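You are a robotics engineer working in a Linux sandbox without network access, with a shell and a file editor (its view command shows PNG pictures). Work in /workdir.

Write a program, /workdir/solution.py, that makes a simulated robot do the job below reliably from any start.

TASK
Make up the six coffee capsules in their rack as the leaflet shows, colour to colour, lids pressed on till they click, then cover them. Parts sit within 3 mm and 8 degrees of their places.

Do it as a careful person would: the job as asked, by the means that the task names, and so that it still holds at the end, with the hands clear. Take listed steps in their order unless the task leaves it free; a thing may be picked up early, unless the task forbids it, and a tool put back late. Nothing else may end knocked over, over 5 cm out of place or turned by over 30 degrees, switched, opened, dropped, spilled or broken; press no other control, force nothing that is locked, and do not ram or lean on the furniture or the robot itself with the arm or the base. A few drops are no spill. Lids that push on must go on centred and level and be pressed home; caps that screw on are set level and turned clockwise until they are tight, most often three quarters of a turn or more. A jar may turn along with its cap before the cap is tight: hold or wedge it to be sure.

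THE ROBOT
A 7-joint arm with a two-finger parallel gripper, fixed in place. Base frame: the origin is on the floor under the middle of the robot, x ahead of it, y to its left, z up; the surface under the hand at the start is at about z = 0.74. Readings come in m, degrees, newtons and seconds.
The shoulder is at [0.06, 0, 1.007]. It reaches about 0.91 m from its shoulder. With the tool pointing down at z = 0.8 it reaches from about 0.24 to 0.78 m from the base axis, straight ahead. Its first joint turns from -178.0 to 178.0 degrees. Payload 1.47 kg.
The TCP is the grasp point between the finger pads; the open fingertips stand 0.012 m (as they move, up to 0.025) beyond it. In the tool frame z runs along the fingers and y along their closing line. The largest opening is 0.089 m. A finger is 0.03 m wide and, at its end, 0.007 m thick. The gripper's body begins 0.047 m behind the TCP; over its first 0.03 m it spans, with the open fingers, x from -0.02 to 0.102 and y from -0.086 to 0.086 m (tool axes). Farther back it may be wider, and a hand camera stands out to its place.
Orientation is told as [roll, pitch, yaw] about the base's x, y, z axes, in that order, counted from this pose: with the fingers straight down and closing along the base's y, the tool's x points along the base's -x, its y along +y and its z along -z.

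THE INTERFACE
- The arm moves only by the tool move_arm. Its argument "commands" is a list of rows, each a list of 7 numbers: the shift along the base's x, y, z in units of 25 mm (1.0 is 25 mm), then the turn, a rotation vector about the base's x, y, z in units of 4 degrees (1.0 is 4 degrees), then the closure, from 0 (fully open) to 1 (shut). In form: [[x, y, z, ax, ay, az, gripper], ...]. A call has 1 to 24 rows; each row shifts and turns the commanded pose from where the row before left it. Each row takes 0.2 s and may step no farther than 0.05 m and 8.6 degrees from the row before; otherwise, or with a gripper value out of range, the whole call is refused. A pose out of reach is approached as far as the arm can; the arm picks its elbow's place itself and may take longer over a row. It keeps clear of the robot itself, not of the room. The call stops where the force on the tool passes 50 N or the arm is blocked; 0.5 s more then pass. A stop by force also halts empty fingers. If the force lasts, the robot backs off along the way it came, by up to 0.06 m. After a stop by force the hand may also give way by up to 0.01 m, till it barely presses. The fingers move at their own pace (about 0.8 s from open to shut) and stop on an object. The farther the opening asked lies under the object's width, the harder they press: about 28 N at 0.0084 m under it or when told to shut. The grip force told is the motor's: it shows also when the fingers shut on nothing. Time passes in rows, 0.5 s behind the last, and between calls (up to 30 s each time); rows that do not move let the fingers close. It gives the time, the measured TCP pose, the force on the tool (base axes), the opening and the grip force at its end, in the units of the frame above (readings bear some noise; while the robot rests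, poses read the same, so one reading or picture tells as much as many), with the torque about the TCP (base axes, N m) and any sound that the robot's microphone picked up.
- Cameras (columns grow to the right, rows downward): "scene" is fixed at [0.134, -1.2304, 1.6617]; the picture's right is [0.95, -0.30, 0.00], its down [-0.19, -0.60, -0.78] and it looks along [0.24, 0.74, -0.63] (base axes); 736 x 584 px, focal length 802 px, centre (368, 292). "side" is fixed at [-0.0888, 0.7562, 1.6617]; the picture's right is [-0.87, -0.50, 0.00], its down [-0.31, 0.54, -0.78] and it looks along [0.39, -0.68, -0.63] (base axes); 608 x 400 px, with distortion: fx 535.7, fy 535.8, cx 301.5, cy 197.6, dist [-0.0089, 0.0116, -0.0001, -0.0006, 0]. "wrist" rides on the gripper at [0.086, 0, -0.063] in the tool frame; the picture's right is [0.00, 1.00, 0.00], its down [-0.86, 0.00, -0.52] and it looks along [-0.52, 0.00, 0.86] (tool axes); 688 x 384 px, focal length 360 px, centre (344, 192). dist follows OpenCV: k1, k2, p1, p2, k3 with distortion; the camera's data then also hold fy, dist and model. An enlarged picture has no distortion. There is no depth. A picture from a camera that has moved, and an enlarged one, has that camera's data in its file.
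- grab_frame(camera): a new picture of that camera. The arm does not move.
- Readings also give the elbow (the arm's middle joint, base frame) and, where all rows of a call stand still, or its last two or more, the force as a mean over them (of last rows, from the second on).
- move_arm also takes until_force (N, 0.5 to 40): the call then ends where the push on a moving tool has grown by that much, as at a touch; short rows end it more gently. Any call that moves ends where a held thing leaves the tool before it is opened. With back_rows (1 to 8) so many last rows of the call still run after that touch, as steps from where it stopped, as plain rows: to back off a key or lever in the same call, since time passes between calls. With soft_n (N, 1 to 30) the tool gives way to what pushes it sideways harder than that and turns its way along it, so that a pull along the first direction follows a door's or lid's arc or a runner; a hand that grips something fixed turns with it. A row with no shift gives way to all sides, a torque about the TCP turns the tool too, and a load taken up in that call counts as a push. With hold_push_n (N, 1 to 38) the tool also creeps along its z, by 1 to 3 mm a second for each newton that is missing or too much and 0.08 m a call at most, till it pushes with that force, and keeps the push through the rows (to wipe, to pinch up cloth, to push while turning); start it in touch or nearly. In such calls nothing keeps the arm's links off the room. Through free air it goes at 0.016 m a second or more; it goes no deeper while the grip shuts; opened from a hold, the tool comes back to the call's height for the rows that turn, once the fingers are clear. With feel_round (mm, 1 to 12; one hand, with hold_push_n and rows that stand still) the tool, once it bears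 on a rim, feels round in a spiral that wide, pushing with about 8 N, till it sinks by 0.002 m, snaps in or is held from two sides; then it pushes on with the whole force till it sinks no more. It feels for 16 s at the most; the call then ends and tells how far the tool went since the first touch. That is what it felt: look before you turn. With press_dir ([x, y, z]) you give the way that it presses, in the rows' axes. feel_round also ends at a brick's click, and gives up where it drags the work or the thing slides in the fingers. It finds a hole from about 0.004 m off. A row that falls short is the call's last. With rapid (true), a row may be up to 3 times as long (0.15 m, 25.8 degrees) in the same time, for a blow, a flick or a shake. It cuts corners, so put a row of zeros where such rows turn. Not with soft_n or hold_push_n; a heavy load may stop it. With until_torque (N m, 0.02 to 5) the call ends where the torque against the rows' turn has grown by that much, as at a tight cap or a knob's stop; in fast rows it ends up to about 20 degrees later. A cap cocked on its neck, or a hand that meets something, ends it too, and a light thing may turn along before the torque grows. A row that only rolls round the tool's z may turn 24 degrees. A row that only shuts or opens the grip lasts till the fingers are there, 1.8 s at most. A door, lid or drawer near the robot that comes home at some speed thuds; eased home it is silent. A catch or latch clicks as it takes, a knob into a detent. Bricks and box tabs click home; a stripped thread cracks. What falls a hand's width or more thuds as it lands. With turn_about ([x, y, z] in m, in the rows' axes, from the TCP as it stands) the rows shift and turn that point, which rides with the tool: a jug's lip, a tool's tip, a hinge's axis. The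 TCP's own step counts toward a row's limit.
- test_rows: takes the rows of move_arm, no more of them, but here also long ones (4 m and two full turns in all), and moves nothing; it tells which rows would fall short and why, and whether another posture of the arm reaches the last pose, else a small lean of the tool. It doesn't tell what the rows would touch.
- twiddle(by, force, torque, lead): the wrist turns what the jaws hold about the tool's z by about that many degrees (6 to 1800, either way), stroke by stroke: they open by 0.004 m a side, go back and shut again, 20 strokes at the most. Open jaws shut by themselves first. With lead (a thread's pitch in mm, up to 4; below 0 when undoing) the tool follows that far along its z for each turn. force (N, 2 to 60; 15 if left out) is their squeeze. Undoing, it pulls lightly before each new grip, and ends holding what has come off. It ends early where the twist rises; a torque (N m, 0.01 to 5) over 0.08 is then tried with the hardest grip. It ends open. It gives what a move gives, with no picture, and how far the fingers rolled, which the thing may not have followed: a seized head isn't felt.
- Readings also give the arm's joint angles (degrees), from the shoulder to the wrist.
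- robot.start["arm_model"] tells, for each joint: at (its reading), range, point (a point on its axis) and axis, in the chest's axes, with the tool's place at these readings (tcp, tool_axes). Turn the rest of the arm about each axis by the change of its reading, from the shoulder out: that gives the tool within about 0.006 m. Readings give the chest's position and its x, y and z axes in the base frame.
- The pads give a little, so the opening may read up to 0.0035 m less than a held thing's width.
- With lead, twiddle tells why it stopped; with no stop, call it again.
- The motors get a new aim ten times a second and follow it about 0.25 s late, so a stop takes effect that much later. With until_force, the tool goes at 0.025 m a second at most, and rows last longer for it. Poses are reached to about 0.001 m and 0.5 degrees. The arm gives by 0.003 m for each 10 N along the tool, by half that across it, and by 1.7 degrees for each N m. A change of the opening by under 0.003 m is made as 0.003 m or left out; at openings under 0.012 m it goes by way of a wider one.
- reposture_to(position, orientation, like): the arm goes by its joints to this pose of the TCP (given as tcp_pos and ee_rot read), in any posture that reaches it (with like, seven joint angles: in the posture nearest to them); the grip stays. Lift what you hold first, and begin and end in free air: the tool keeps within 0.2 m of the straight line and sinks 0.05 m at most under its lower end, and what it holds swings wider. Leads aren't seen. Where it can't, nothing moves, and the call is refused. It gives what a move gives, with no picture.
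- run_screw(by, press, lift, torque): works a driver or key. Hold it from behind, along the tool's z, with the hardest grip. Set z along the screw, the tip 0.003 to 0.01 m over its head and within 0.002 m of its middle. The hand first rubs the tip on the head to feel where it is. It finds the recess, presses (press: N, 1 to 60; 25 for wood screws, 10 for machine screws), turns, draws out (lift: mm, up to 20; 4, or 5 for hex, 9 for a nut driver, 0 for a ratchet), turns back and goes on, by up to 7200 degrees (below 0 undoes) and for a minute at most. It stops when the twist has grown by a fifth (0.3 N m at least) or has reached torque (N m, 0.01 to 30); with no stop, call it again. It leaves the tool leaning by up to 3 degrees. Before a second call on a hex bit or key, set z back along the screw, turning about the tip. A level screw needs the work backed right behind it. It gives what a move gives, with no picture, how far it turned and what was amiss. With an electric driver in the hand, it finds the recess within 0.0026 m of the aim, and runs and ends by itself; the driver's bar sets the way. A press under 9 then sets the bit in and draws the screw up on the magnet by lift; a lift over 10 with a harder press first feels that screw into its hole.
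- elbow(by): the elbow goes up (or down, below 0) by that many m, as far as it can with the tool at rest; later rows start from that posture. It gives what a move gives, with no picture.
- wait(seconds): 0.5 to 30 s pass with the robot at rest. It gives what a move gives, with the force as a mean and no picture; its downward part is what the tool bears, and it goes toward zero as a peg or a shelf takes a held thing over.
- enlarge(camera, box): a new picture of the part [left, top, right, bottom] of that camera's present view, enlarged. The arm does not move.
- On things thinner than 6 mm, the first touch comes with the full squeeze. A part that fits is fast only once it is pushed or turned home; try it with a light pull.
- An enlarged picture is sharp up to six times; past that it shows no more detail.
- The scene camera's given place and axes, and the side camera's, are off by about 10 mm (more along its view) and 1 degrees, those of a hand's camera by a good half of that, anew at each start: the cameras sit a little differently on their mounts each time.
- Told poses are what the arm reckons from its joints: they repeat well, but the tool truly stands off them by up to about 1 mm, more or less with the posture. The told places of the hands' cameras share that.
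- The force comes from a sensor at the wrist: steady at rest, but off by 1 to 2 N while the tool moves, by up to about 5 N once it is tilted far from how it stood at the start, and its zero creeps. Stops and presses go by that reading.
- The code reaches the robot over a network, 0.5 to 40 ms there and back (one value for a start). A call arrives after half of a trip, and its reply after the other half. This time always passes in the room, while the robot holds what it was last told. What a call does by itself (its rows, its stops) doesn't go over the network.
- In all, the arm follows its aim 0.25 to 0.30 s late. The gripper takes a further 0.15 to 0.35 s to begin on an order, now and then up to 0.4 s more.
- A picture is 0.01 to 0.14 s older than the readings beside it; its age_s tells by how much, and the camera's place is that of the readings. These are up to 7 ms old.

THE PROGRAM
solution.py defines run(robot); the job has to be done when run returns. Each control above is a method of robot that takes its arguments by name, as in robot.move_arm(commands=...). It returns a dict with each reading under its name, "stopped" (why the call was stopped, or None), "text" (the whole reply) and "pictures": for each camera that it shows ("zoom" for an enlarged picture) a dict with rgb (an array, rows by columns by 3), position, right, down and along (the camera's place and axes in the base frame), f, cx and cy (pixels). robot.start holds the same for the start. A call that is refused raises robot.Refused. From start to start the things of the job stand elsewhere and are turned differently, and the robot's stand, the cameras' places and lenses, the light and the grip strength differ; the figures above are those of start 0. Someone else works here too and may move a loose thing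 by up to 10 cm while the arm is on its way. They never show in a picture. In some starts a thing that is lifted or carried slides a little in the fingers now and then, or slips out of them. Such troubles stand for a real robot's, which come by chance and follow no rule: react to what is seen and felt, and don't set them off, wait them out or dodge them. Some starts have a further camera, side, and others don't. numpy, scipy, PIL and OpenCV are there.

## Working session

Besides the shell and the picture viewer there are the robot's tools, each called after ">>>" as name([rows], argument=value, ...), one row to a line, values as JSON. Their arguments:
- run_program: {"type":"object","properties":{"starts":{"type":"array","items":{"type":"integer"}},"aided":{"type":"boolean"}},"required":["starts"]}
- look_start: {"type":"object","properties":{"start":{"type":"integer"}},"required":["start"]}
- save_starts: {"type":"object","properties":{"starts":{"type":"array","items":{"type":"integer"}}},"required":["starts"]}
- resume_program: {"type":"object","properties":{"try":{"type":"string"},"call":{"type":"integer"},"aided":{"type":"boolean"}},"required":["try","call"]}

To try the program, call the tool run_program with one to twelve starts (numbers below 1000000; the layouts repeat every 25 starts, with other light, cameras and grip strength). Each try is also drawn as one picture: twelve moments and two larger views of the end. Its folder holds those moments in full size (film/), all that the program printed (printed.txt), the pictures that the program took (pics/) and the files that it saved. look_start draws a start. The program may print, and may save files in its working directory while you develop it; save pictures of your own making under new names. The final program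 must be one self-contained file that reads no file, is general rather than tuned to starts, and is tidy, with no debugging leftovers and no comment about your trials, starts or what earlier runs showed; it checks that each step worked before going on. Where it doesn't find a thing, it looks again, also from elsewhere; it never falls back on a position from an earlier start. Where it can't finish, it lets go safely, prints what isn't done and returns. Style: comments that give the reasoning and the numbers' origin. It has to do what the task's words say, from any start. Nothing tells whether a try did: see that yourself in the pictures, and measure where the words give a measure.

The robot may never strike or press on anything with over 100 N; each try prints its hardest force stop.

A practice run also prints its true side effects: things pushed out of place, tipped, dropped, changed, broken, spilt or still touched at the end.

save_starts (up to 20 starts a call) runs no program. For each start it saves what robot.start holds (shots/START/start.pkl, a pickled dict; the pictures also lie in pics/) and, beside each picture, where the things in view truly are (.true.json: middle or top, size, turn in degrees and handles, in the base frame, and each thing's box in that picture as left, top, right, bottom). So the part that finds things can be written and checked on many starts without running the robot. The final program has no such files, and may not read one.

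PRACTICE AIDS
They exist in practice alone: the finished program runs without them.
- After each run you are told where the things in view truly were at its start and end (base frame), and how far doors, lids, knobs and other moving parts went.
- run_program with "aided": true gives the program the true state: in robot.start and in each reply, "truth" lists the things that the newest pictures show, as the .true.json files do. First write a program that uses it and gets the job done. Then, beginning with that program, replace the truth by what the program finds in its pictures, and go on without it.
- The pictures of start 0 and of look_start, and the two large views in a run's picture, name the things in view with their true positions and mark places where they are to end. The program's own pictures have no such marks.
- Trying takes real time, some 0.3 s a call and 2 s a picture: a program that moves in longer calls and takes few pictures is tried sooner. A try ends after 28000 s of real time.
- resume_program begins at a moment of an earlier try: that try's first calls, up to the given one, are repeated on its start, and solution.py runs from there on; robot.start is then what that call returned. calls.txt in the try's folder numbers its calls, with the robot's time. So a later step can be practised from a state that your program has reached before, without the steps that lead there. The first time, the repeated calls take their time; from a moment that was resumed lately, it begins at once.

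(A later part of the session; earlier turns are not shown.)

```bash
cd /workdir/dev; cat p4_job.py; cat dbg.py; cat build.py; cat lib.py
```

```text
# ---------------------------------------------------------------------------
# The job
# ---------------------------------------------------------------------------

SURVEY_HEIGHT = 0.38            # above the table; the leaflet is 0.27 tall
LOOK_BACK = 0.08                # from so far behind a grasp, the thing shows clear of the fingers
HOVER = 0.012                   # a held thing is measured so far above its place
SWINGS = range(40, 321, 10)


@dataclass(eq=False)
class Load:
    """What the hand holds; held is its pose in the tool frame."""
    outlines: object
    points: np.ndarray
    width: float
    held: Pose


class Job:
    def __init__(self, robot):
        self.arm = Arm(robot)
        self.scene = Scene()
        self.mount, self.tint = np.zeros(6), BEIGE
        self.load = None
        self.clicked = set()
        self.covered = False

    # -- Moving and looking --------------------------------------------------

    def shape(self, opening=None):
        points = hand_points(opening or (self.load.width if self.load else self.arm.opening))
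        return np.vstack([points, self.load.held.out(self.load.points)]) if self.load else points

    def travel(self, goal):
        for corner in self.scene.route(self.arm.stance, goal, self.shape()):
            self.arm.go(corner, 0.03 if self.load else 0.045)
            self.check_hold()

    def check_hold(self):
        if self.load and abs(self.arm.gap - self.load.width) > 0.0025:
            raise Trouble(f"the fingers are {self.arm.gap * 1000:.0f} mm apart, not {self.load.width * 1000:.0f}")

    def look(self, tag=""):
        view = View(self.arm.picture(), self.mount, self.tint)
        note_view(self, tag)  #DBG
        return view

    def parts_in(self, view):
        """The loose parts that a picture shows whole: inside its frame and above the fingertips."""
        finger_row = view.project(self.arm.tool.out([0.015, 0, finger_reach(self.arm.gap)]))[1]

        def wanted(point):
            pixel, size = view.project(point), 0.016 * view.pixels_per_metre(point)
            return self.scene.is_open_table(point) and view.contains(pixel, size) and pixel[1] + size < finger_row

        return find_parts(view, self.scene.table, wanted)

    def take_note(self, view):
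        """Bring the scene up to date with a close picture. Gives the parts in it."""
        scene, seen = self.scene, self.parts_in(view)
        scene.loose = seen + [part for part in scene.loose
                              if all(distance(part.middle, other.middle) > 0.022 for other in seen)]
        score, cover = find_cover(view, scene.table)
        if score > 0.5 and scene.cover is not None:
            scene.cover = cover
        return seen

    # -- Getting to know the table -------------------------------------------

    def locate_rack(self):
        """Look down from high up, at ever wider bearings, until all six rings show."""
        arm, scene = self.arm, self.scene
        bearing, height = arm.stance.polar[0], scene.table + SURVEY_HEIGHT
        arm.go(arm.stance.shifted(UP * (height - arm.stance.point[2])))
        arm.unwind(Stance.from_polar(bearing, 0.45, height, 90))
        for swing, offsets in ((90, (0, -25, -50, 25, 50, -75)), (270, (-40, -15, 10, 35, 60, 85))):
            for offset in offsets:
                arm.go(Stance.from_polar(np.clip(bearing + offset, -120, 120), 0.45, height, swing))
                picture = arm.picture()
                self.tint = table_tint(picture)
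                score, pose, rows = find_rack(View(picture, self.mount, self.tint), scene.table + BLOCK_TOP,
                                              list(permutations(COLOURS)))
                note(f"rack score {score:.2f}")  #DBG
                # Four rings of a rack that is taken one row off would score 2/3.
                if score > 0.75:
                    scene.rack, scene.rows = pose, rows
                    return
        raise Trouble("the rack is nowhere to be seen")

    def calibrate(self):
        """Feel the height of the rack's top, then look at it from all round."""
        arm, scene = self.arm, self.scene
        # Between four holes the top is flat; the camera stays on the side away from the leaflet.
        bearing, radius = Stance(scene.rack.out([0, 0.033, 0]), 0).polar[:2]
        nominal = scene.table + BLOCK_TOP + finger_reach(0)
        arm.opening = 0.0
        arm.go(Stance.from_polar(bearing, radius, arm.stance.point[2], 90))
        arm.go(Stance.from_polar(bearing, radius, nominal + 0.03, 90))
        if not arm.feel(arm.stance.shifted(-UP * 0.06), 4, 0.004):
            raise Trouble("the rack's top was not felt")
        arm.go(arm.stance.shifted(UP * 0.003))
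        arm.feel(arm.stance.shifted(-UP * 0.006), 3, 0.001)
        top = arm.tool.origin[2] - finger_reach(0)
        scene.table = top - BLOCK_TOP
        arm.go(arm.stance.shifted(UP * 0.1))

        arm.opening = WIDEST
        bearing, radius = Stance(scene.rack.origin, 0).polar[:2]
        pictures = []
        # Turning the hand shows the camera's offset; shifting it shows its turn about the tool.
        for swing, height, aside in ((90, 0.14, 0.05), (70, 0.18, -0.05), (130, 0.2, 0.0), (180, 0.15, 0.06),
                                     (180, 0.17, -0.06), (230, 0.2, 0.0), (270, 0.14, 0.05), (290, 0.18, -0.05)):
            stance = Stance.from_polar(bearing, min(radius, 0.62) - 0.01, top + height, swing)
            arm.go(stance.shifted(stance.pose.axes[:, 1] * aside))
            pictures.append(arm.picture())
        self.tint = np.median([table_tint(picture) for picture in pictures], axis=0)
        found = calibrate(pictures, self.tint, top, scene.rows)
        if found is None:
            raise Trouble("the pictures of the rack do not agree")
        self.mount, scene.rack = found
        note(f"cal {CAL[-1]} top {top:.4f} rack {scene.rack.origin.round(4)} {scene.rack.yaw:.2f} mount {(self.mount * 1e3).round(1)} tint {self.tint}")  #DBG

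    def survey(self, swing, spread):
        """Sweep over the table on both sides of the rack and note everything anew."""
        arm, scene = self.arm, self.scene
        bearing, radius = Stance(scene.rack.origin, 0).polar[:2]
        # The camera looks sideways, about 10 degrees of bearing ahead of the hand.
        bearings = bearing + np.arange(-spread, spread + 1, 18) + (-6 if swing < 180 else 16)
        if abs(arm.stance.polar[0] - bearings[-1]) < abs(arm.stance.polar[0] - bearings[0]):
            bearings = bearings[::-1]
        views, parts = [], []
        arm.opening = WIDEST
        for each in bearings.clip(-130, 130):
            self.travel(Stance.from_polar(each, np.clip(radius, 0.42, 0.55), scene.table + SURVEY_HEIGHT, swing))
            views.append(self.look("survey"))
            # The steeper the view, the surer a lid is told from a cup.
            parts += [replace(part, score=part.score - 0.5 * distance(part.middle, views[-1].camera.origin))
                      for part in self.parts_in(views[-1])]
        scene.leaflet = scene.leaflet or find_leaflet(views, scene.table, scene.rack.origin)
        scene.loose = [part for part in strongest(parts) if scene.is_open_table(part.middle)]
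        score, cover = max((find_cover(view, scene.table) for view in views), key=lambda found: found[0])
        scene.cover = cover if score > 0.3 else scene.cover
        note(f"survey cover {score:.2f} leaflet {CAL[-1]} {len(scene.loose)} " + ", ".join(f"{p} {p.score:.2f} {p.middle[:2].round(3)}" for p in scene.loose))  #DBG

    def track_rack(self, view):
        """Refit the rack where it is believed to be; that takes out the arm's own error of a millimetre."""
        scene = self.scene
        outlines = ring_outlines(scene.rows, any(scene.stacks))
        pose, share = fit_pose(view, scene.rack, outlines, (0.003, 0.003, 0, 0, 0, 0.01), (0.004, 0.002, 0.001))
        note(f"track {share:.2f} {((pose.origin - scene.rack.origin) * 1e3).round(1)} {pose.yaw - scene.rack.yaw:.2f}")  #DBG
        if share > 0.3:
            scene.rack = pose
        return share > 0.3

    # -- Picking up ------------------------------------------------------------

    def best_stance(self, options, opening, besides=None):
        """Of the options (stance, extra cost), the roomiest that needs little lean and little turn of the wrist."""
        shape, ranked = hand_points(opening), []
        for stance, cost in options:
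            way = [stance, *(stance.backed(LOOK_BACK * share) for share in (0.15, 0.3, 0.6, 1.0)),
                   stance.shifted(UP * TRAVEL_HEIGHT)]
            room = self.scene.room_along(way, shape, besides)
            if room > 0.001:
                ranked.append((cost + 1500 * max(0.011 - room, 0) + abs(stance.polar[3] - 180) / 100, stance, room))
        if not ranked:
            raise Trouble("the hand finds no room")
        note("stance %s room %.3f" % (min(ranked, key=lambda entry: entry[0])[1].polar.round(3), min(ranked, key=lambda entry: entry[0])[2]))  #DBG
        return min(ranked, key=lambda entry: entry[0])[1]

    def plan_grasp(self, part):
        kind, foot = part.kind, part.pose.origin
        # A part taken with a lean has to be put down and taken again, hence the 10.
        options = [(pinch(foot, kind.tips, 2 * kind.radius, azimuth(foot) + swing, lean), lean and 10 + lean / 5)
                   for swing in SWINGS for lean in (0, 12, 20, 28, 36, 44, 52)]
        return self.best_stance(options, 2 * kind.radius + 0.012, part)

    def pick(self, grasp, load, squeeze):
        """From behind the grasp: go in by feel, grip and lift."""
        arm = self.arm
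        arm.go(grasp.backed(0.035))
        if arm.feel(grasp, 4, 0.005):
            arm.go(grasp.backed(LOOK_BACK))
            raise Trouble("a finger met something")
        arm.grip(load.width - squeeze)
        # The closing fingers centre the thing between them.
        held = arm.tool.inverse() @ load.held
        self.load = replace(load, held=replace(held, origin=held.origin * [1, 0, 1]))
        self.check_hold()
        self.look("gripped")  #DBG
        arm.go(grasp.shifted(UP * TRAVEL_HEIGHT), 0.02)
        self.check_hold()

    def take(self, part):
        """Pick a part up. Gives it as it last stood, and the stance it was taken in."""
        kind = part.kind
        self.arm.opening = 2 * kind.radius + 0.012
        grasp = self.plan_grasp(part)
        for _ in range(4):
            self.travel(grasp.backed(LOOK_BACK))
            seen = [other for other in self.take_note(self.look(f"part {part}")) if str(other) == str(part)]
            if part in self.scene.loose:
                self.scene.loose.remove(part)
            if not seen:
                raise Trouble(f"the {part} is no longer where it was")
            part = min(seen, key=lambda other: distance(other.middle, part.middle))
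            self.name = str(part)  #DBG
            note(f"saw {part} {part.score:.2f} {part.middle.round(4)}")  #DBG
            looked_from, grasp = grasp, self.plan_grasp(part)
            if distance(grasp.point, looked_from.point) < 0.012 and abs(wrap(grasp.yaw - looked_from.yaw)) < 25:
                break
        else:
            self.travel(grasp.backed(LOOK_BACK))
        rims = np.vstack([circle(12) * kind.radius + UP * z for z in (0, kind.height)])
        self.pick(grasp, Load(part_outlines(kind, part.colour), rims, 2 * kind.radius, part.pose), 0.004)
        self.scene.loose.remove(part)
        self.scene.vacated.append(part.pose.origin)
        return part, grasp

    # -- Putting down ----------------------------------------------------------

    def measure_load(self, view):
        """Refit the held thing, which may have slid or turned between the pads."""
        tool, load = self.arm.tool, self.load
        pads = Pose.level(*tool.out([0, 0, finger_reach(load.width) - 0.005]), self.arm.stance.yaw)
        before = tool @ load.held
        pose, share = fit_pose(view, before, load.outlines, (0.003, 0.001, 0, 0, 0, 0.03 * (load.outlines is cover_outlines)),
                               (0.004, 0.002, 0.001), pads)
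        note(f"load {share:.2f} c {contrast(view, before, load.outlines(view, before)):.2f} {contrast(view, pose, load.outlines(view, pose)):.2f} shift {((pose.origin - before.origin) @ pads.axes * 1e3).round(1)} tilt {pose.tilt:.1f} yaw {pose.yaw - before.yaw:.1f}")  #DBG
        if share > 0.3:
            load.held = tool.inverse() @ pose

    def let_go(self):
        arm = self.arm
        arm.grip(self.load.width + 0.009)
        self.load = None
        arm.go(arm.stance.backed(0.03), 0.015)
        arm.go(arm.stance.backed(LOOK_BACK - 0.03))

    def set_aside(self, part):
        """Stand the held part on a spot near the rack from which another has been taken."""
        arm, scene, held = self.arm, self.scene, self.load.held
        spots = [spot for spot in scene.vacated
                 if distance(spot, SHOULDER) < 0.66 and scene.room(spot[None] + UP * 0.005) > 0.028]
        options = [(upright(held, spot, azimuth(spot) + swing), 10 * distance(spot, scene.rack.origin))
                   for spot in spots for swing in SWINGS[::2]]
        stance = self.best_stance(options, self.load.width + 0.012)
        self.travel(stance.shifted(UP * 0.04))
        view = self.look("aside")
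        self.measure_load(view)
        stance = upright(self.load.held, stance.pose.out(held.origin), stance.yaw)
        arm.go(stance.shifted(UP * 0.01))
        arm.feel(stance.shifted(-UP * 0.006), 3, 0.002)
        self.check_hold()
        scene.loose.append(replace(part, pose=Pose.level(*arm.tool.out(self.load.held.origin)[:2], scene.table)))
        self.let_go()

    def insert(self, kind, hole):
        """Lower the held part into its place by feel, and let go once it is well in."""
        arm, scene = self.arm, self.scene
        above = scene.over_hole(hole, kind.mouth + HOVER + 0.008)
        options = [(upright(self.load.held, above, azimuth(above) + swing), 0) for swing in SWINGS]
        stance = self.best_stance(options, self.load.width + 0.009)
        self.travel(stance.shifted(-UP * 0.008))
        for _ in range(4):
            view = self.look(f"hover {kind.name} {hole}")
            self.measure_load(view)
            self.track_rack(view)
            mouth = scene.over_hole(hole, kind.mouth)
            stance = upright(self.load.held, mouth, stance.yaw)
            # Down to its seat, but not so far that the fingertips meet the rim.
            tips = stance.pose.out(hand_points(self.load.width))[:, 2].min() - mouth[2]
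            depth = kind.mouth - kind.seat if kind is LID else min(kind.mouth - kind.seat, tips - 0.0005)
            arm.go(stance.shifted(UP * 0.004), 0.01)
            arm.feel(stance.shifted(-UP * depth), 4, 0.0015)
            self.check_hold()
            note(f"touch {kind.name} {((arm.tool.out(self.load.held.origin) - mouth) * 1e3).round(1)}")  #DBG
            if mouth[2] - arm.tool.out(self.load.held.origin)[2] < 0.8 * depth:
                arm.ease_down(5)
                self.check_hold()
            sunk = mouth[2] - arm.tool.out(self.load.held.origin)[2]
            note(f"insert {kind.name} sunk {sunk * 1e3:.1f} of {depth * 1e3:.1f} force {arm.force}")  #DBG
            if sunk > 0.6 * depth:
                self.let_go()
                return
            arm.go(stance.shifted(UP * HOVER), 0.01)
        raise Trouble(f"the {kind.name} does not go in")

    def press(self, hole):
        """Push a lid home with the shut fingertips, harder step by step until it clicks."""
        arm = self.arm
        arm.opening = 0.0
        on_lid = Stance(self.scene.over_hole(hole, LID.seat + LID.height + finger_reach(0)), arm.stance.yaw)
        arm.grip(0.0)
        arm.go(on_lid.shifted(UP * 0.008))
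        rest = arm.force
        if not arm.feel(on_lid.shifted(-UP * 0.006), 3, 0.002):
            arm.go(on_lid.backed(LOOK_BACK))
            raise Trouble("no lid was felt on the cup")
        first = arm.tool.origin[2]  #DBG
        # The arm gives about 1 mm for 2.2 N. Push fits take up to 35 N; the arm stops at 50 N.
        for _ in range(12):
            push = arm.force - rest
            if push[2] > 40 or (self.heard_click() and push[2] > 6):
                break
            arm.follow([arm.stance.shifted([*push[:2] * 1.5e-4, -0.002])])
        note(f"press first {(first - on_lid.point[2]) * 1e3:.1f} last {(arm.tool.origin[2] - on_lid.point[2]) * 1e3:.1f} push {push.round(1)} {arm.sounds}")  #DBG
        arm.go(on_lid.backed(0.03), 0.015)
        if not self.heard_click():
            raise Trouble("the lid did not click")
        self.clicked.add(hole)

    def heard_click(self):
        return any("snap" in sound or "click" in sound for sound in self.arm.sounds)

    # -- The leaflet's steps ---------------------------------------------------

    def next_part(self, kind):
        """The nearest part that is still needed, and a hole for it; None if no such part is known."""
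        scene, pairs = self.scene, []
        for colour in COLOURS:
            holes = [hole for hole, stack in enumerate(scene.stacks) if scene.colour(hole) == colour and kind not in stack]
            parts = sorted((part for part in scene.loose if part.kind is kind and part.colour == colour),
                           key=lambda part: -part.score)
            pairs += [(part, holes[-1]) for part in parts[:len(holes)]]
        return min(pairs, key=lambda pair: distance(pair[0].middle, SHOULDER), default=None)

    def fill(self, kind):
        scene, troubles = self.scene, 0
        while not all(kind in stack for stack in scene.stacks):
            try:
                if self.next_part(kind) is None:
                    self.survey(270 if troubles % 2 == 0 else 90, 63)
                if self.next_part(kind) is None:
                    raise Trouble(f"a {kind.name} is missing")
                part, hole = self.next_part(kind)
                note(f"== {part} -> {hole}")  #DBG
                part, grasp = self.take(part)
                if grasp.lean:
                    self.set_aside(part)
                    continue
                self.arm.sounds = []
                self.insert(kind, hole)
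                scene.stacks[hole].append(kind)
                self.take_note(self.look(f"after {kind.name} {hole}"))
                if kind is LID:
                    self.press(hole)
            except Trouble as trouble:
                note(f"TROUBLE {trouble}")  #DBG
                troubles += 1
                self.recover()
                if troubles > 8:
                    raise

    def recover(self):
        arm = self.arm
        self.look("trouble")  #DBG
        if self.load and abs(arm.gap - self.load.width) < 0.0025:
            raise Trouble("still holding")
        self.load = None
        arm.grip(0.06)
        arm.go(arm.stance.backed(0.06))
        self.take_note(self.look("lost"))

    def put_cover(self):
        arm, scene = self.arm, self.scene
        rim = np.vstack([lattice(np.linspace(-1, 1, 7) * COVER_HALF[0], [-COVER_HALF[1], COVER_HALF[1]], [0, COVER_HEIGHT]),
                         lattice([-COVER_HALF[0], COVER_HALF[0]], np.linspace(-1, 1, 11) * COVER_HALF[1], [0, COVER_HEIGHT])])
        width = 2 * KNOB_RADIUS
        above = LID.seat + LID.height + 0.02

        def placing(held, height, near_yaw):
            foot = scene.rack.out(UP * height)
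            stance = upright(held, foot, near_yaw)
            return upright(held, foot, near_yaw + wrap(scene.rack.yaw - (stance.pose @ held).yaw, 180))

        def plan():
            knob, options = scene.cover.out(UP * COVER_HEIGHT), []
            for swing in SWINGS:
                for lean in (0, 8, 14, 20, 26, 32, 40):
                    grasp = pinch(knob, 0.004, width, azimuth(knob) + swing, lean)
                    place = placing(grasp.pose.inverse() @ scene.cover, above, azimuth(scene.rack.origin) + 180)
                    if scene.room_along([place], hand_points(width), scene.cover) > 0.015:
                        options.append((grasp, lean / 4))
            return self.best_stance(options, width + 0.02, scene.cover)

        arm.opening = width + 0.02
        self.name = "clear cover"  #DBG
        grasp = plan()
        for _ in range(3):
            self.travel(grasp.backed(LOOK_BACK))
            score, cover = find_cover(self.look("cover"), scene.table)
            note(f"cover {score:.2f}")  #DBG
            if score < 0.3:
                raise Trouble("the cover is no longer where it was")
            scene.cover = cover
            looked_from, grasp = grasp, plan()
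            if distance(grasp.point, looked_from.point) < 0.012 and abs(wrap(grasp.yaw - looked_from.yaw)) < 25:
                break
        else:
            self.travel(grasp.backed(LOOK_BACK))
        self.pick(grasp, Load(cover_outlines, rim, width, scene.cover), 0.009)
        scene.cover = None
        self.measure_load(self.look("cover held"))
        stance = placing(self.load.held, above, azimuth(scene.rack.origin) + 180)
        self.travel(stance)
        for _ in range(3):
            view = self.look("cover hover")
            self.measure_load(view)
            stance = placing(self.load.held, 0.0, stance.yaw)
            arm.go(stance.shifted(UP * (above - 0.012)), 0.01)
            arm.feel(stance.shifted(-UP * (HOLE_DEPTH + 0.005)), 4, 0.003)
            sunk = scene.rack.origin[2] - arm.tool.out(self.load.held.origin)[2]
            note(f"cover sunk {sunk * 1e3:.1f}")  #DBG
            if sunk > 0.009:
                self.let_go()
                score, cover = find_cover(self.look("cover after"), scene.rack.origin[2] - HOLE_DEPTH)
                note(f"cover after {score:.2f} {cover and (scene.rack.into(cover.origin).round(4), wrap(cover.yaw - scene.rack.yaw, 180))}")  #DBG
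                self.covered = True
                return
            arm.go(stance.shifted(UP * above), 0.01)
        raise Trouble("the cover does not go down")

    def work(self):
        self.locate_rack()
        self.calibrate()
        self.survey(90, 54)
        for kind in (CUP, PAD, LID):
            self.fill(kind)
        self.put_cover()
        self.arm.go(self.arm.stance.backed(0.05))


def run(robot):
    job = Job(robot)
    try:
        job.work()
        print("Done.")
    except Trouble as trouble:
        print(f"Not done: {trouble}")


# development logging
import pickle
CALLS = [0]
TRUTH = [None]


def note(text):
    with open("dev.txt", "a") as file:
        print(f"[{CALLS[0]}] {text}", file=file)


def note_call(reading, rows, options, aim):
    CALLS[0] += 1
    extra = [line for line in reading["text"].splitlines() if not line.startswith(
        ("t:", "tcp", "ee_", "wrist", "ft_", "finger", "joint", "elbow", "chest", "mean"))]
    with open("calls_dev.txt", "a") as file:
        print(f"[{CALLS[0]}] t {reading['t']} rows {rows} {options} p {reading['tcp_pos']} miss {((reading['tcp_pos'] - aim.origin) * 1e3).round(1)} "
              f"rot {reading['ee_rot']} F {reading['wrist_force']} gap {reading['finger_gap']} {reading['finger_force']} q {reading['joint angles']} "
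              f"{[e[:90] for e in extra]}", file=file)


def note_view(job, tag):
    plain = lambda pose: pose and (pose.origin, pose.axes)
    with open("views.pkl", "ab") as file:
        if job.load and TRUTH[0]:
            tool = job.arm.tool
            near = min(TRUTH[0], key=lambda t: np.linalg.norm(np.array(t['centre']) - tool.out([0, 0, 0.025])))
            if near['name'].split()[::2] == job.name.split() or job.name == near['name']: note(f"   truth {tag}: {near['name']} in tool {(tool.into(near['centre']) * 1e3).round(1)} tilt {near.get('tilt')} yaw {wrap(near['yaw'] - job.arm.stance.yaw):.0f}")
        if tag in ("trouble", "lost") and TRUTH[0]:
            for t in TRUTH[0]:
                if t['name'].split()[::2] == job.name.split() or job.name == t['name']:
                    note(f"   {tag}: {t['name']} in rack {(job.scene.rack.into(t['centre']) * 1e3).round()} tilt {t.get('tilt')}  tool {(job.scene.rack.into(job.arm.tool.origin) * 1e3).round()}")
        pickle.dump(dict(call=CALLS[0], tag=tag, mount=job.mount, tint=job.tint, tool=plain(job.arm.tool), gap=job.arm.gap,
                         table=job.scene.table, rack=plain(job.scene.rack), rows=job.scene.rows,
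                         truth=TRUTH[0], name=getattr(job, 'name', ''), held=job.load and plain(job.load.held), stacks=[[k.name for k in s] for s in job.scene.stacks]), file)
import sys, re
final = 'final' in sys.argv
text = ''.join(open(f'/workdir/dev/{n}.py').read().rstrip('\n') + '\n\n\n' for n in ('p1_head', 'p2_vision', 'p3_arm', 'p4_job'))
if final:
    text = ''.join(l for l in text.splitlines(True) if not l.rstrip().endswith('#DBG'))
    text = re.sub(r'\n{4,}', '\n\n\n', text)
else:
    text += open('/workdir/dev/dbg.py').read()
open('/workdir/solution.py', 'w').write(text.rstrip('\n') + '\n')
compile(text, 'solution.py', 'exec')
print(len(text.splitlines()), 'lines')
import pickle, json, glob, os, sys, time
from PIL import Image
_d='/workdir/dev/'
exec(''.join(open(_d+n+'.py').read()+'\n' for n in ('p1_head','p2_vision','p3_arm','p4_job')))
def note(*a): pass
def picture(run,call):
    grabs=[int(l.split()[0]) for l in open(f'/workdir/runs/{run}/calls.txt') if 'grab_frame' in l]
    files=sorted(glob.glob(f'/workdir/runs/{run}/pics/*_wrist.png'),key=lambda p:int(os.path.basename(p).split('_')[0]))[1:]
    b=files[grabs.index(call)][:-4]
    j=json.load(open(b+'.json')); j['rgb']=np.array(Image.open(b+'.png').convert('RGB')); return j
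def entries(run):
    out=[]
    with open(f'/workdir/runs/{run}/views.pkl','rb') as f:
        while True:
            try: e=pickle.load(f)
            except EOFError: return out
            e['run']=run
            for k in ('tool','rack','held'): e[k]=e[k] and Pose(*e[k])
            out.append(e)
def view(e): return View(picture(e['run'],e['call']),e['mount'],e['tint'])
def runs(pat): return sorted((os.path.basename(p) for p in glob.glob(f'/workdir/runs/{pat}')),key=lambda s:(s[:3],int(s.split('start')[1])))
def crop(v,box,k,marks=(),img=None):
    im=np.asarray(v.picture['rgb'] if img is None else img)
    im=cv2.resize(np.ascontiguousarray(im[box[1]:box[3],box[0]:box[2]]),None,fx=k,fy=k,interpolation=cv2.INTER_CUBIC)
    for px,col in marks:
        for p in px: cv2.circle(im,tuple(np.round((p-box[:2])*k-.5).astype(int).tolist()),1,col,-1)
    return im
def sheet(ims,n,out='/tmp/a.png'):
    h=max(i.shape[0] for i in ims); w=max(i.shape[1] for i in ims)
    M=np.zeros((h*((len(ims)+n-1)//n),w*n,3),np.uint8)
    for k,i in enumerate(ims): M[h*(k//n):h*(k//n)+i.shape[0],w*(k%n):w*(k%n)+i.shape[1]]=i
    Image.fromarray(M).save(out)
```

```bash
cd /workdir/runs; ls; echo; tail -32 012_start3/dev.txt | cut -c1-220; echo ----; tail -22 012_start5/dev.txt | cut -c1-220; echo ---; tail -14 012_start6/dev.txt | cut -c1-220
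```

```text
002_start0
003_start0
003_start1
003_start10
003_start11
003_start2
003_start3
003_start4
003_start5
003_start6
003_start7
003_start8
003_start9
004_start0
005_start0
005_start1
005_start10
005_start11
005_start2
005_start3
005_start4
005_start5
005_start6
005_start7
005_start8
005_start9
006_start0
007_start0
008_start0
009_start0
010_start0
010_start1
010_start2
011_start1
012_start0
012_start1
012_start3
012_start4
012_start5
012_start6

[56] touch cup [  0.4   0.5 -11.3]
[56] insert cup sunk 11.3 of 12.0 force [ 0.   0.  -0.3]
[60] == red cup -> 5
[60] stance [ -5.085   0.353   0.78  180.      0.   ] room 0.025
[63] saw red cup 0.84 [ 0.4115 -0.0308  0.7524]
[63] stance [ -5.      0.353   0.78  180.      0.   ] room 0.025
[67]    truth gripped: red capsule cup in tool [ 0.  -1.1 26.6] tilt 0 yaw -152
[68] stance [ 7.192e+00  5.190e-01  8.220e-01  1.800e+02 -1.000e-01] room 0.026
[69] TROUBLE the arm stopped on its way (stopped in row 7: the held thing left the tool; the commanded pose is now the measured one)
[70]    truth trouble: red capsule cup in tool [-49.2  28.5  73.1] tilt 0 yaw -176
[70]    trouble: red capsule cup in rack [ 17. 319.  -9.] tilt 0  tool [10. 51. 86.]
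[70]    trouble: red capsule cup in rack [-37.  18.  13.] tilt 0  tool [10. 51. 86.]
[73]    lost: red capsule cup in rack [ 17. 319.  -9.] tilt 0  tool [ 10.  51. 146.]
[73]    lost: red capsule cup in rack [-37.  18.  13.] tilt 0  tool [ 10.  51. 146.]
[73] == gold cup -> 2
[73] stance [ 26.142   0.462   0.78  180.      0.   ] room 0.054
[76] saw gold cup 0.96 [0.4747 0.203  0.7524]
[76] stance [ 26.075   0.462   0.78  180.      0.   ] room 0.055
[80]    truth gripped: gold capsule cup in tool [ 0.6 -0.8 26.6] tilt 0 yaw 18
[81] stance [-1.16e-01  4.55e-01  8.22e-01  1.80e+02 -1.00e-01] room 0.035
[84]    truth hover cup 2: gold capsule cup in tool [ 0.3 -0.4 21.7] tilt 2 yaw 15
[84] load 0.40 c 0.13 0.55 shift [4.  0.1 0. ] tilt 0.6 yaw 0.0
[84] track 0.95 [-0.2  0.   0. ] -0.01
[86] touch cup [ 3.1  0.1 11.7]
[87] insert cup sunk -11.4 of 12.0 force [-0.6  0.1  4.1]
[89]    truth hover cup 2: gold capsule cup in tool [ 0.  -0.7 13.3] tilt 1 yaw 14
[89] load 0.35 c 0.13 0.34 shift [7.5 0.3 0. ] tilt 0.4 yaw 0.0
[89] track 0.95 [-0.   0.2  0. ] -0.02
[90] TROUBLE the arm fell short
[91]    truth trouble: gold capsule cup in tool [ 0.4 -1.4 13.2] tilt 2 yaw 14
[91]    trouble: gold capsule cup in rack [30.  1.  1.] tilt 0  tool [-17.  -5.  51.]
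[91]    trouble: gold capsule cup in rack [-17.  -3.  37.] tilt 2  tool [-17.  -5.  51.]
----
[458] stance [ 24.034   0.658   0.766 180.      0.   ] room 0.017
[463] stance [ 3.6148e+01  4.7900e-01  8.2200e-01  1.8000e+02 -1.0000e-01] room 0.019
[466] load 0.88 c 0.87 0.87 shift [-0.  -0.1  0. ] tilt 0.1 yaw -0.0
[466] track 1.00 [-0.   0.1  0. ] 0.01
[468] touch lid [ 0.6  0.2 -4.9]
[468] insert lid sunk 4.9 of 4.8 force [-0.2 -0.1  0.7]
[482] press first 0.0 last -1.9 push [-4.8 -4.  21.7] ['heard: snap']
[483] stance [  7.857   0.687   0.806 180.      0.   ] room 0.245
[486] cover 0.76
[486] stance [  8.091   0.684   0.806 180.      0.   ] room 0.242
[490]    truth gripped: clear cover in tool [ 2.7  0.2 35.6] tilt 0 yaw 64
[492]    truth cover held: clear cover in tool [ 3.   0.1 35.4] tilt 0 yaw 64
[492] load 0.62 c 0.08 0.48 shift [ 2.  -2.6  0. ] tilt 0.1 yaw 0.2
[495]    truth cover hover: clear cover in tool [ 2.7  0.4 35.4] tilt 0 yaw 64
[495] load 0.52 c 0.41 0.45 shift [0.1 0.6 0. ] tilt 0.1 yaw -0.4
[497] cover sunk 3.7
[499]    truth cover hover: clear cover in tool [ 1.4 -0.3 35.5] tilt 5 yaw 63
[499] load 0.45 c 0.28 0.37 shift [-2.4  0.2  0. ] tilt 0.3 yaw -0.3
[501] cover sunk 8.9
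[503]    truth cover hover: clear cover in tool [ 1.9 -0.9 35.6] tilt 3 yaw 63
[503] load 0.51 c 0.08 0.42 shift [-1.7  1.   0. ] tilt 0.3 yaw -0.0
[505] cover sunk 8.9
---
[149]    trouble: gold capsule cup in rack [218. 368.  -8.] tilt 0  tool [ 31.  -0. 232.]
[149]    trouble: gold capsule cup in rack [30.  1.  2.] tilt 0  tool [ 31.  -0. 232.]
[152]    lost: gold capsule cup in rack [218. 368.  -8.] tilt 0  tool [ 31.  -1. 293.]
[152]    lost: gold capsule cup in rack [30.  1.  2.] tilt 0  tool [ 31.  -1. 293.]
[152] == gold cup -> 3
[152] TROUBLE the hand finds no room
[153]    trouble: gold capsule cup in rack [218. 368.  -8.] tilt 0  tool [ 31.  -1. 293.]
[153]    trouble: gold capsule cup in rack [30.  1.  2.] tilt 0  tool [ 31.  -1. 293.]
[156]    lost: gold capsule cup in rack [218. 368.  -8.] tilt 0  tool [ 32.   0. 352.]
[156]    lost: gold capsule cup in rack [30.  1.  2.] tilt 0  tool [ 32.   0. 352.]
[156] == gold cup -> 3
[156] TROUBLE the hand finds no room
[157]    trouble: gold capsule cup in rack [218. 368.  -8.] tilt 0  tool [ 32.   0. 352.]
[157]    trouble: gold capsule cup in rack [30.  1.  2.] tilt 0  tool [ 32.   0. 352.]
```

```bash
cd /workdir/runs; grep -h TROUBLE 012*/dev.txt | cut -c1-200; echo; for s in 0 1 3 4 5 6; do echo start $s; grep -h "truth hover" 012_start$s/dev.txt | awk '{$1="";print}' | cut -c1-110; done
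```

```text
[69] TROUBLE the arm stopped on its way (stopped in row 7: the held thing left the tool; the commanded pose is now the measured one)
[90] TROUBLE the arm fell short
[72] TROUBLE the arm stopped on its way (stopped in row 4: the held thing left the tool; the commanded pose is now the measured one)
[53] TROUBLE the arm stopped on its way (stopped in row 4: the held thing left the tool; the commanded pose is now the measured one)
[82] TROUBLE the fingers are 29 mm apart, not 33
[88] TROUBLE the teal cup is no longer where it was
[204] TROUBLE the arm stopped on its way (stopped in row 6: the held thing left the tool; the commanded pose is now the measured one)
[122] TROUBLE the arm stopped on its way (stopped in row 4: the held thing left the tool; the commanded pose is now the measured one)
[136] TROUBLE the arm stopped on its way (stopped in row 2: the held thing left the tool; the commanded pose is now the measured one)
[140] TROUBLE the hand finds no room
[144] TROUBLE the hand finds no room
[148] TROUBLE the hand finds no room
[152] TROUBLE the hand finds no room
[156] TROUBLE the hand finds no room

start 0
 truth hover cup 3: gold capsule cup in tool [-1. 0.6 26.8] tilt 0 yaw 135
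 truth hover cup 2: gold capsule cup in tool [-1.3 1.2 26.6] tilt 0 yaw 90
 truth hover cup 5: red capsule cup in tool [-1.7 1. 27.1] tilt 0 yaw -119
 truth hover cup 1: teal capsule cup in tool [-0.7 0.6 26.5] tilt 0 yaw 115
 truth hover cup 4: red capsule cup in tool [-1.5 0.5 26.7] tilt 0 yaw -147
 truth hover cup 0: teal capsule cup in tool [-1.7 0.4 26.5] tilt 0 yaw -105
 truth hover pad 5: red coffee pad in tool [-1.3 0.1 27.4] tilt 0 yaw 180
 truth hover pad 3: gold coffee pad in tool [-1.2 0.5 26.5] tilt 0 yaw 40
 truth hover pad 2: gold coffee pad in tool [-1.7 0.6 27. ] tilt 0 yaw 65
 truth hover pad 1: teal coffee pad in tool [-0.6 1.1 26.4] tilt 0 yaw 124
 truth hover pad 0: teal coffee pad in tool [-0.6 0. 27. ] tilt 0 yaw -22
 truth hover pad 4: red coffee pad in tool [-1.7 0.4 26.3] tilt 0 yaw 27
 truth hover lid 5: red capsule lid in tool [-1.3 0.2 21.2] tilt 0 yaw -32
 truth hover lid 4: red capsule lid in tool [-0.3 0.9 20.3] tilt 0 yaw -110
 truth hover lid 3: gold capsule lid in tool [-0.3 0.9 20.8] tilt 0 yaw 65
start 1
 truth hover cup 1: teal capsule cup in tool [ 0.2 0.4 26.9] tilt 0 yaw -169
 truth hover cup 3: gold capsule cup in tool [-0.2 -0.6 26.9] tilt 0 yaw 175
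 truth hover cup 2: gold capsule cup in tool [-0.3 0.3 26.8] tilt 0 yaw -69
 truth hover cup 5: red capsule cup in tool [-0.8 0.3 27.2] tilt 0 yaw 173
 truth hover cup 4: red capsule cup in tool [-0.9 0.5 27.1] tilt 0 yaw -131
 truth hover cup 0: teal capsule cup in tool [-0. 0.2 26.6] tilt 0 yaw 35
 truth hover pad 5: red coffee pad in tool [-0.4 0.4 26. ] tilt 0 yaw -162
 truth hover pad 1: teal coffee pad in tool [-0.7 0.2 26. ] tilt 0 yaw -45
 truth hover pad 3: gold coffee pad in tool [-0.7 0.4 26.2] tilt 0 yaw -8
 truth hover pad 2: gold coffee pad in tool [-0.9 -0.5 26. ] tilt 0 yaw 174
 truth hover pad 0: teal coffee pad in tool [-0.7 0. 25.7] tilt 0 yaw -109
 truth hover pad 4: red coffee pad in tool [-0.1 -0.2 26.3] tilt 0 yaw 141
 truth hover lid 5: red capsule lid in tool [-0.4 0. 20.7] tilt 0 yaw 116
 truth hover lid 3: gold capsule lid in tool [ 0.4 -0.4 20.7] tilt 0 yaw -56
 truth hover lid 4: red capsule lid in tool [ 0.5 0.2 20.6] tilt 0 yaw -44
start 3
 truth hover cup 3: gold capsule cup in tool [-1. -1.5 27. ] tilt 0 yaw 161
 truth hover cup 2: gold capsule cup in tool [ 0.3 -0.4 21.7] tilt 2 yaw 15
 truth hover cup 2: gold capsule cup in tool [ 0. -0.7 13.3] tilt 1 yaw 14
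start 4
 truth hover cup 1: teal capsule cup in tool [-0.7 0.3 26.6] tilt 0 yaw -137
 truth hover cup 1: teal capsule cup in tool [-0.7 -0.2 27. ] tilt 0 yaw -137
 truth hover cup 3: gold capsule cup in tool [-0.4 -0.3 26.8] tilt 0 yaw -159
 truth hover cup 0: teal capsule cup in tool [ 0.2 0.5 27. ] tilt 0 yaw 50
 truth hover cup 5: red capsule cup in tool [ 0.6 -0. 26.9] tilt 0 yaw 128
 truth hover cup 4: red capsule cup in tool [ 0.6 -0.6 26.3] tilt 0 yaw -112
 truth hover cup 2: gold capsule cup in tool [ 0.6 -0.8 27.5] tilt 0 yaw -1
 truth hover pad 3: gold coffee pad in tool [-0.6 0.3 26.6] tilt 0 yaw -28
 truth hover pad 1: teal coffee pad in tool [-0.5 0. 27. ] tilt 0 yaw 69
 truth hover pad 0: teal coffee pad in tool [-0.6 0.4 25.9] tilt 0 yaw -180
 truth hover pad 5: red coffee pad in tool [-0.8 -0.3 26.1] tilt 0 yaw -20
 truth hover pad 2: gold coffee pad in tool [ 0.1 -0.6 26.2] tilt 0 yaw -21
 truth hover pad 4: red coffee pad in tool [ 0.4 -0.6 26.6] tilt 0 yaw 6
 truth hover lid 5: red capsule lid in tool [-0.4 -0.2 22. ] tilt 0 yaw 140
 truth hover lid 4: red capsule lid in tool [-0.3 -0.6 20.7] tilt 0 yaw 16
 truth hover lid 2: gold capsule lid in tool [-0.3 0.1 20.8] tilt 0 yaw 80
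start 5
 truth hover cup 3: gold capsule cup in tool [-0. 0.3 26.5] tilt 0 yaw -172
 truth hover cup 5: red capsule cup in tool [-0.5 0.1 26.6] tilt 0 yaw 25
 truth hover cup 1: teal capsule cup in tool [ 0.1 0. 27.3] tilt 0 yaw 99
 truth hover cup 0: teal capsule cup in tool [ 1. -0. 28.1] tilt 0 yaw -134
 truth hover cup 4: red capsule cup in tool [-0.2 -0.3 26.9] tilt 0 yaw -15
 truth hover cup 2: gold capsule cup in tool [ 0.1 -0.3 26.1] tilt 0 yaw -159
 truth hover pad 1: teal coffee pad in tool [-0.1 -0.1 26.9] tilt 0 yaw 101
 truth hover pad 3: gold coffee pad in tool [-0.9 0.5 26.5] tilt 0 yaw -78
 truth hover pad 2: gold coffee pad in tool [-0.5 -0.2 26.3] tilt 0 yaw 54
 truth hover pad 0: teal coffee pad in tool [-0. -0.1 26.8] tilt 0 yaw 166
 truth hover pad 5: red coffee pad in tool [-0.4 0.1 26.7] tilt 0 yaw -14
 truth hover pad 4: red coffee pad in tool [-0.4 -0.3 26.5] tilt 0 yaw -29
 truth hover lid 5: red capsule lid in tool [-0.1 0.4 21.1] tilt 0 yaw 161
 truth hover lid 3: gold capsule lid in tool [-0.8 0.7 20.5] tilt 0 yaw 179
 truth hover lid 4: red capsule lid in tool [ 0.2 0.2 21.2] tilt 0 yaw 79
start 6
 truth hover cup 1: teal capsule cup in tool [ 1.3 -0.1 25.5] tilt 0 yaw 146
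 truth hover cup 5: red capsule cup in tool [ 0.3 -0.3 26.2] tilt 0 yaw 17
 truth hover cup 4: red capsule cup in tool [ 0.2 0.6 27. ] tilt 0 yaw 98
 truth hover cup 0: teal capsule cup in tool [ 0.1 -0. 25.5] tilt 0 yaw -178
```

```bash
cd /workdir/runs; sed -n '/== gold cup/,$p' 012_start6/dev.txt | cut -c1-200 | head -50; echo; awk -F'[][]' '$2>=108 && $2<=140' 012_start6/calls_dev.txt | cut -c1-330
```

```text
[113] == gold cup -> 3
[113] stance [ 88.362   0.716   0.769 180.     12.   ] room 0.090
[116] saw gold cup 0.75 [0.08   0.7152 0.752 ]
[116] stance [ 88.402   0.716   0.769 180.     12.   ] room 0.090
[120]    truth gripped: gold capsule cup in tool [-1.8  0.3 14.5] tilt 0 yaw -11
[121] stance [ 43.598   0.36    0.768 180.     11.9  ] room 0.036
[122] TROUBLE the arm stopped on its way (stopped in row 4: the held thing left the tool; the commanded pose is now the measured one)
[123]    truth trouble: gold capsule cup in tool [ 18.4 -18.1  88.5] tilt 2 yaw 21
[123]    trouble: gold capsule cup in rack [218. 368.  -8.] tilt 0  tool [-22. 401.  75.]
[123]    trouble: gold capsule cup in rack [ -4. 438.  -8.] tilt 2  tool [-22. 401.  75.]
[126]    lost: gold capsule cup in rack [218. 368.  -8.] tilt 0  tool [-33. 393. 133.]
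[126]    lost: gold capsule cup in rack [ -4. 438.  -8.] tilt 0  tool [-33. 393. 133.]
[126] == gold cup -> 3
[126] stance [ 83.068   0.697   0.779 180.      0.   ] room 0.058
[129] saw gold cup 0.89 [0.1437 0.6917 0.752 ]
[129] stance [ 83.097   0.697   0.779 180.      0.   ] room 0.057
[133]    truth gripped: gold capsule cup in tool [ 1.3  0.2 26.1] tilt 0 yaw 17
[134] stance [4.4248e+01 5.8300e-01 8.2100e-01 1.8000e+02 1.0000e-01] room 0.027
[136] TROUBLE the arm stopped on its way (stopped in row 2: the held thing left the tool; the commanded pose is now the measured one)
[137]    truth trouble: gold capsule cup in tool [-0.1 -0.9 51. ] tilt 0 yaw 14
[137]    trouble: gold capsule cup in rack [218. 368.  -8.] tilt 0  tool [30. -0. 53.]
[137]    trouble: gold capsule cup in rack [30.  1.  2.] tilt 0  tool [30. -0. 53.]
[140]    lost: gold capsule cup in rack [218. 368.  -8.] tilt 0  tool [ 30.  -0. 112.]
[140]    lost: gold capsule cup in rack [30.  1.  2.] tilt 0  tool [ 30.  -0. 112.]
[140] == gold cup -> 3
[140] TROUBLE the hand finds no room
[141]    trouble: gold capsule cup in rack [218. 368.  -8.] tilt 0  tool [ 30.  -0. 112.]
[141]    trouble: gold capsule cup in rack [30.  1.  2.] tilt 0  tool [ 30.  -0. 112.]
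[144]    lost: gold capsule cup in rack [218. 368.  -8.] tilt 0  tool [ 30.  -0. 172.]
[144]    lost: gold capsule cup in rack [30.  1.  2.] tilt 0  tool [ 30.  -0. 172.]
[144] == gold cup -> 3
[144] TROUBLE the hand finds no room
[145]    trouble: gold capsule cup in rack [218. 368.  -8.] tilt 0  tool [ 30.  -0. 172.]
[145]    trouble: gold capsule cup in rack [30.  1.  2.] tilt 0  tool [ 30.  -0. 172.]
[148]    lost: gold capsule cup in rack [218. 368.  -8.] tilt 0  tool [ 31.  -0. 232.]
[148]    lost: gold capsule cup in rack [30.  1.  2.] tilt 0  tool [ 31.  -0. 232.]
[148] == gold cup -> 3
[148] TROUBLE the hand finds no room
[149]    trouble: gold capsule cup in rack [218. 368.  -8.] tilt 0  tool [ 31.  -0. 232.]
[149]    trouble: gold capsule cup in rack [30.  1.  2.] tilt 0  tool [ 31.  -0. 232.]
[152]    lost: gold capsule cup in rack [218. 368.  -8.] tilt 0  tool [ 31.  -1. 293.]
[152]    lost: gold capsule cup in rack [30.  1.  2.] tilt 0  tool [ 31.  -1. 293.]
[152] == gold cup -> 3
[152] TROUBLE the hand finds no room
[153]    trouble: gold capsule cup in rack [218. 368.  -8.] tilt 0  tool [ 31.  -1. 293.]
[153]    trouble: gold capsule cup in rack [30.  1.  2.] tilt 0  tool [ 31.  -1. 293.]
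[156]    lost: gold capsule cup in rack [218. 368.  -8.] tilt 0  tool [ 32.   0. 352.]
[156]    lost: gold capsule cup in rack [30.  1.  2.] tilt 0  tool [ 32.   0. 352.]
[156] == gold cup -> 3
[156] TROUBLE the hand finds no room

[108] t 136.4 rows 1 {} p [0.4808, 0.3181, 0.8046] miss [-0.2  0.5 -0.2] rot [0.0, -0.2, -143.2] F [0.1, -0.1, 0.2] gap 0.0328 18.5 q [28.9, 23.9, 8.6, 114.4, -5.1, 42.3, 3.9] []
[109] t 139.1 rows 11 {'until_force': 4} p [0.4808, 0.3177, 0.7889] miss [-0.2  0.1  0.1] rot [0.0, -0.2, -143.3] F [0.1, -0.2, 0.1] gap 0.0328 18.2 q [30.5, 25.6, 6.8, 114.8, -4.5, 40.1, 3.4] []
[110] t 140.3 rows 1 {} p [0.4807, 0.3177, 0.7888] miss [-0.3  0.1  0. ] rot [0.0, -0.2, -143.2] F [0.2, -0.4, 0.1] gap 0.042 0.1 q [30.5, 25.6, 6.9, 114.8, -4.5, 40.1, 3.4] []
[111] t 141.5 rows 3 {} p [0.4811, 0.3174, 0.8183] miss [ 0.1 -0.2 -0.5] rot [0.0, -0.1, -143.3] F [0.2, 0.0, -0.2] gap 0.042 0.0 q [30.1, 22.2, 7.3, 114.1, -3.9, 44.0, 3.0] []
[112] t 142.4 rows 2 {} p [0.4804, 0.3172, 0.8685] miss [-0.6 -0.3 -0.2] rot [-0.1, -0.1, -143.3] F [0.1, -0.1, 0.1] gap 0.042 0.0 q [29.7, 17.4, 7.9, 111.9, -2.9, 51.1, 2.4] []
[114] t 147.1 rows 15 {} p [0.0814, 0.6993, 0.8684] miss [ 1.4  0.7 -0.2] rot [-0.2, 11.8, -92.1] F [0.1, -0.1, 0.1] gap 0.0452 0.0 q [72.3, 44.8, 23.4, 75.3, -20.5, 51.9, 10.9] []
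[115] t 148.7 rows 1 {} p [0.078, 0.6978, 0.8461] miss [-2.  -0.8 -1. ] rot [-0.2, 11.9, -91.6] F [-0.1, -0.2, 0.0] gap 0.0452 0.0 q [72.4, 46.0, 23.0, 77.1, -21.2, 48.9, 11.3] []
[117] t 149.9 rows 2 {} p [0.0797, 0.7087, 0.8051] miss [-0.1  0.7  2. ] rot [-0.2, 12.0, -91.6] F [0.0, -0.1, 0.1] gap 0.0452 0.1 q [73.7, 51.6, 21.6, 74.1, -22.4, 46.1, 11.5] []
[118] t 152.1 rows 8 {'until_force': 4} p [0.0807, 0.715, 0.7677] miss [ 0.7 -0.3 -1.2] rot [-0.2, 11.9, -91.6] F [0.2, -0.1, 0.3] gap 0.0452 0.1 q [74.8, 56.5, 20.4, 71.5, -23.3, 43.8, 11.7] []
[119] t 153.5 rows 1 {} p [0.0797, 0.7148, 0.7676] miss [-0.3 -0.5 -1.3] rot [-0.2, 11.9, -91.6] F [0.2, 0.0, -0.1] gap 0.032 18.8 q [74.9, 56.5, 20.4, 71.5, -23.3, 43.7, 11.8] []
[121] t 155.0 rows 4 {} p [0.0802, 0.7149, 0.8354] miss [ 0.2 -0.4 -1.5] rot [-0.2, 11.9, -91.5] F [0.2, -0.3, -0.7] gap 0.032 18.4 q [74.1, 50.6, 22.1, 70.6, -21.4, 50.6, 10.5] []
[122] t 156.4 rows 23 {} p [0.1569, 0.6535, 0.8358] miss [-163.7  405.3   -0. ] rot [-0.3, 11.8, -98.7] F [0.1, 0.0, 0.2] gap 0.0285 0.0 q [64.1, 38.9, 21.7, 90.5, -19.3, 42.2, 11.7] ['stopped in row 4: the held thing left the tool; the commanded pose is now the measured one']
[124] t 157.8 rows 1 {} p [0.1567, 0.6533, 0.8359] miss [-0.2 -0.2  0.1] rot [-0.2, 11.8, -98.7] F [0.1, 0.1, -0.1] gap 0.0605 0.1 q [64.1, 38.9, 21.6, 90.5, -19.4, 42.2, 11.8] []
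[125] t 158.8 rows 2 {} p [0.1547, 0.6401, 0.8942] miss [-0.4 -1.3 -0.3] rot [-0.2, 11.8, -98.7] F [0.1, -0.2, -0.2] gap 0.0605 0.1 q [62.2, 31.9, 23.9, 91.8, -16.6, 47.8, 10.2] []
[127] t 160.4 rows 2 {} p [0.1442, 0.692, 0.8939] miss [ 0.  -0.2 -0.5] rot [-0.1, 0.2, -97.0] F [0.2, -0.2, 0.1] gap 0.0455 0.0 q [73.9, 56.2, 21.3, 46.5, -17.9, 79.5, 6.5] []
[128] t 161.3 rows 1 {} p [0.1443, 0.6917, 0.859] miss [ 0.1 -0.5 -0.3] rot [0.0, 0.0, -97.0] F [0.1, -0.3, -0.6] gap 0.0455 0.1 q [73.2, 56.9, 21.1, 51.1, -18.2, 74.6, 7.0] []
[130] t 162.6 rows 2 {} p [0.1441, 0.6911, 0.8146] miss [ 0.4 -0.6  0.3] rot [0.0, 0.1, -97.0] F [0.0, -0.2, 0.0] gap 0.0455 0.1 q [72.7, 58.7, 20.6, 55.3, -18.8, 68.7, 7.7] []
[131] t 164.8 rows 8 {'until_force': 4} p [0.1437, 0.6917, 0.7791] miss [-0.  -0.  -0.2] rot [0.0, 0.1, -97.0] F [0.1, -0.1, 0.4] gap 0.0455 0.1 q [72.7, 61.3, 20.0, 56.5, -19.3, 64.9, 8.0] []
[132] t 166.0 rows 1 {} p [0.1437, 0.6917, 0.7791] miss [-0.  -0.  -0.2] rot [-0.1, 0.1, -97.0] F [0.1, 0.0, 0.3] gap 0.032 18.6 q [72.7, 61.3, 20.0, 56.5, -19.3, 64.9, 8.0] []
[134] t 167.4 rows 4 {} p [0.1439, 0.6916, 0.8472] miss [ 0.2 -0.1 -0.1] rot [-0.1, 0.1, -96.9] F [-0.2, 0.0, -0.3] gap 0.032 18.5 q [73.0, 57.1, 20.7, 52.8, -18.1, 72.7, 7.1] []
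[135] t 171.6 rows 17 {} p [0.4778, 0.4061, 0.847] miss [ 0.4 -0.5 -0.3] rot [0.1, 0.0, -135.9] F [0.1, 0.1, 0.0] gap 0.032 18.2 q [34.3, 29.2, 11.7, 98.3, -7.2, 53.2, 4.7] []
[136] t 172.6 rows 2 {} p [0.4778, 0.4066, 0.814] miss [0.4 0.  0.7] rot [0.1, -0.2, -135.8] F [0.2, -0.1, 0.1] gap 0.0265 0.1 q [34.6, 32.3, 11.2, 99.3, -8.0, 49.3, 5.3] ['stopped in row 2: the held thing left the tool; the commanded pose is now the measured one']
[138] t 173.4 rows 1 {} p [0.4777, 0.4065, 0.8137] miss [-0.1 -0.1 -0.3] rot [0.1, -0.2, -135.8] F [0.3, -0.2, 0.3] gap 0.0605 0.1 q [34.6, 32.3, 11.3, 99.3, -8.0, 49.2, 5.3] []
[139] t 174.4 rows 2 {} p [0.4779, 0.4065, 0.8731] miss [-0.1 -0.2 -0.9] rot [0.1, -0.2, -135.8] F [0.1, -0.1, -0.2] gap 0.0605 0.1 q [34.0, 27.4, 12.2, 96.6, -6.7, 57.0, 4.4] []
```

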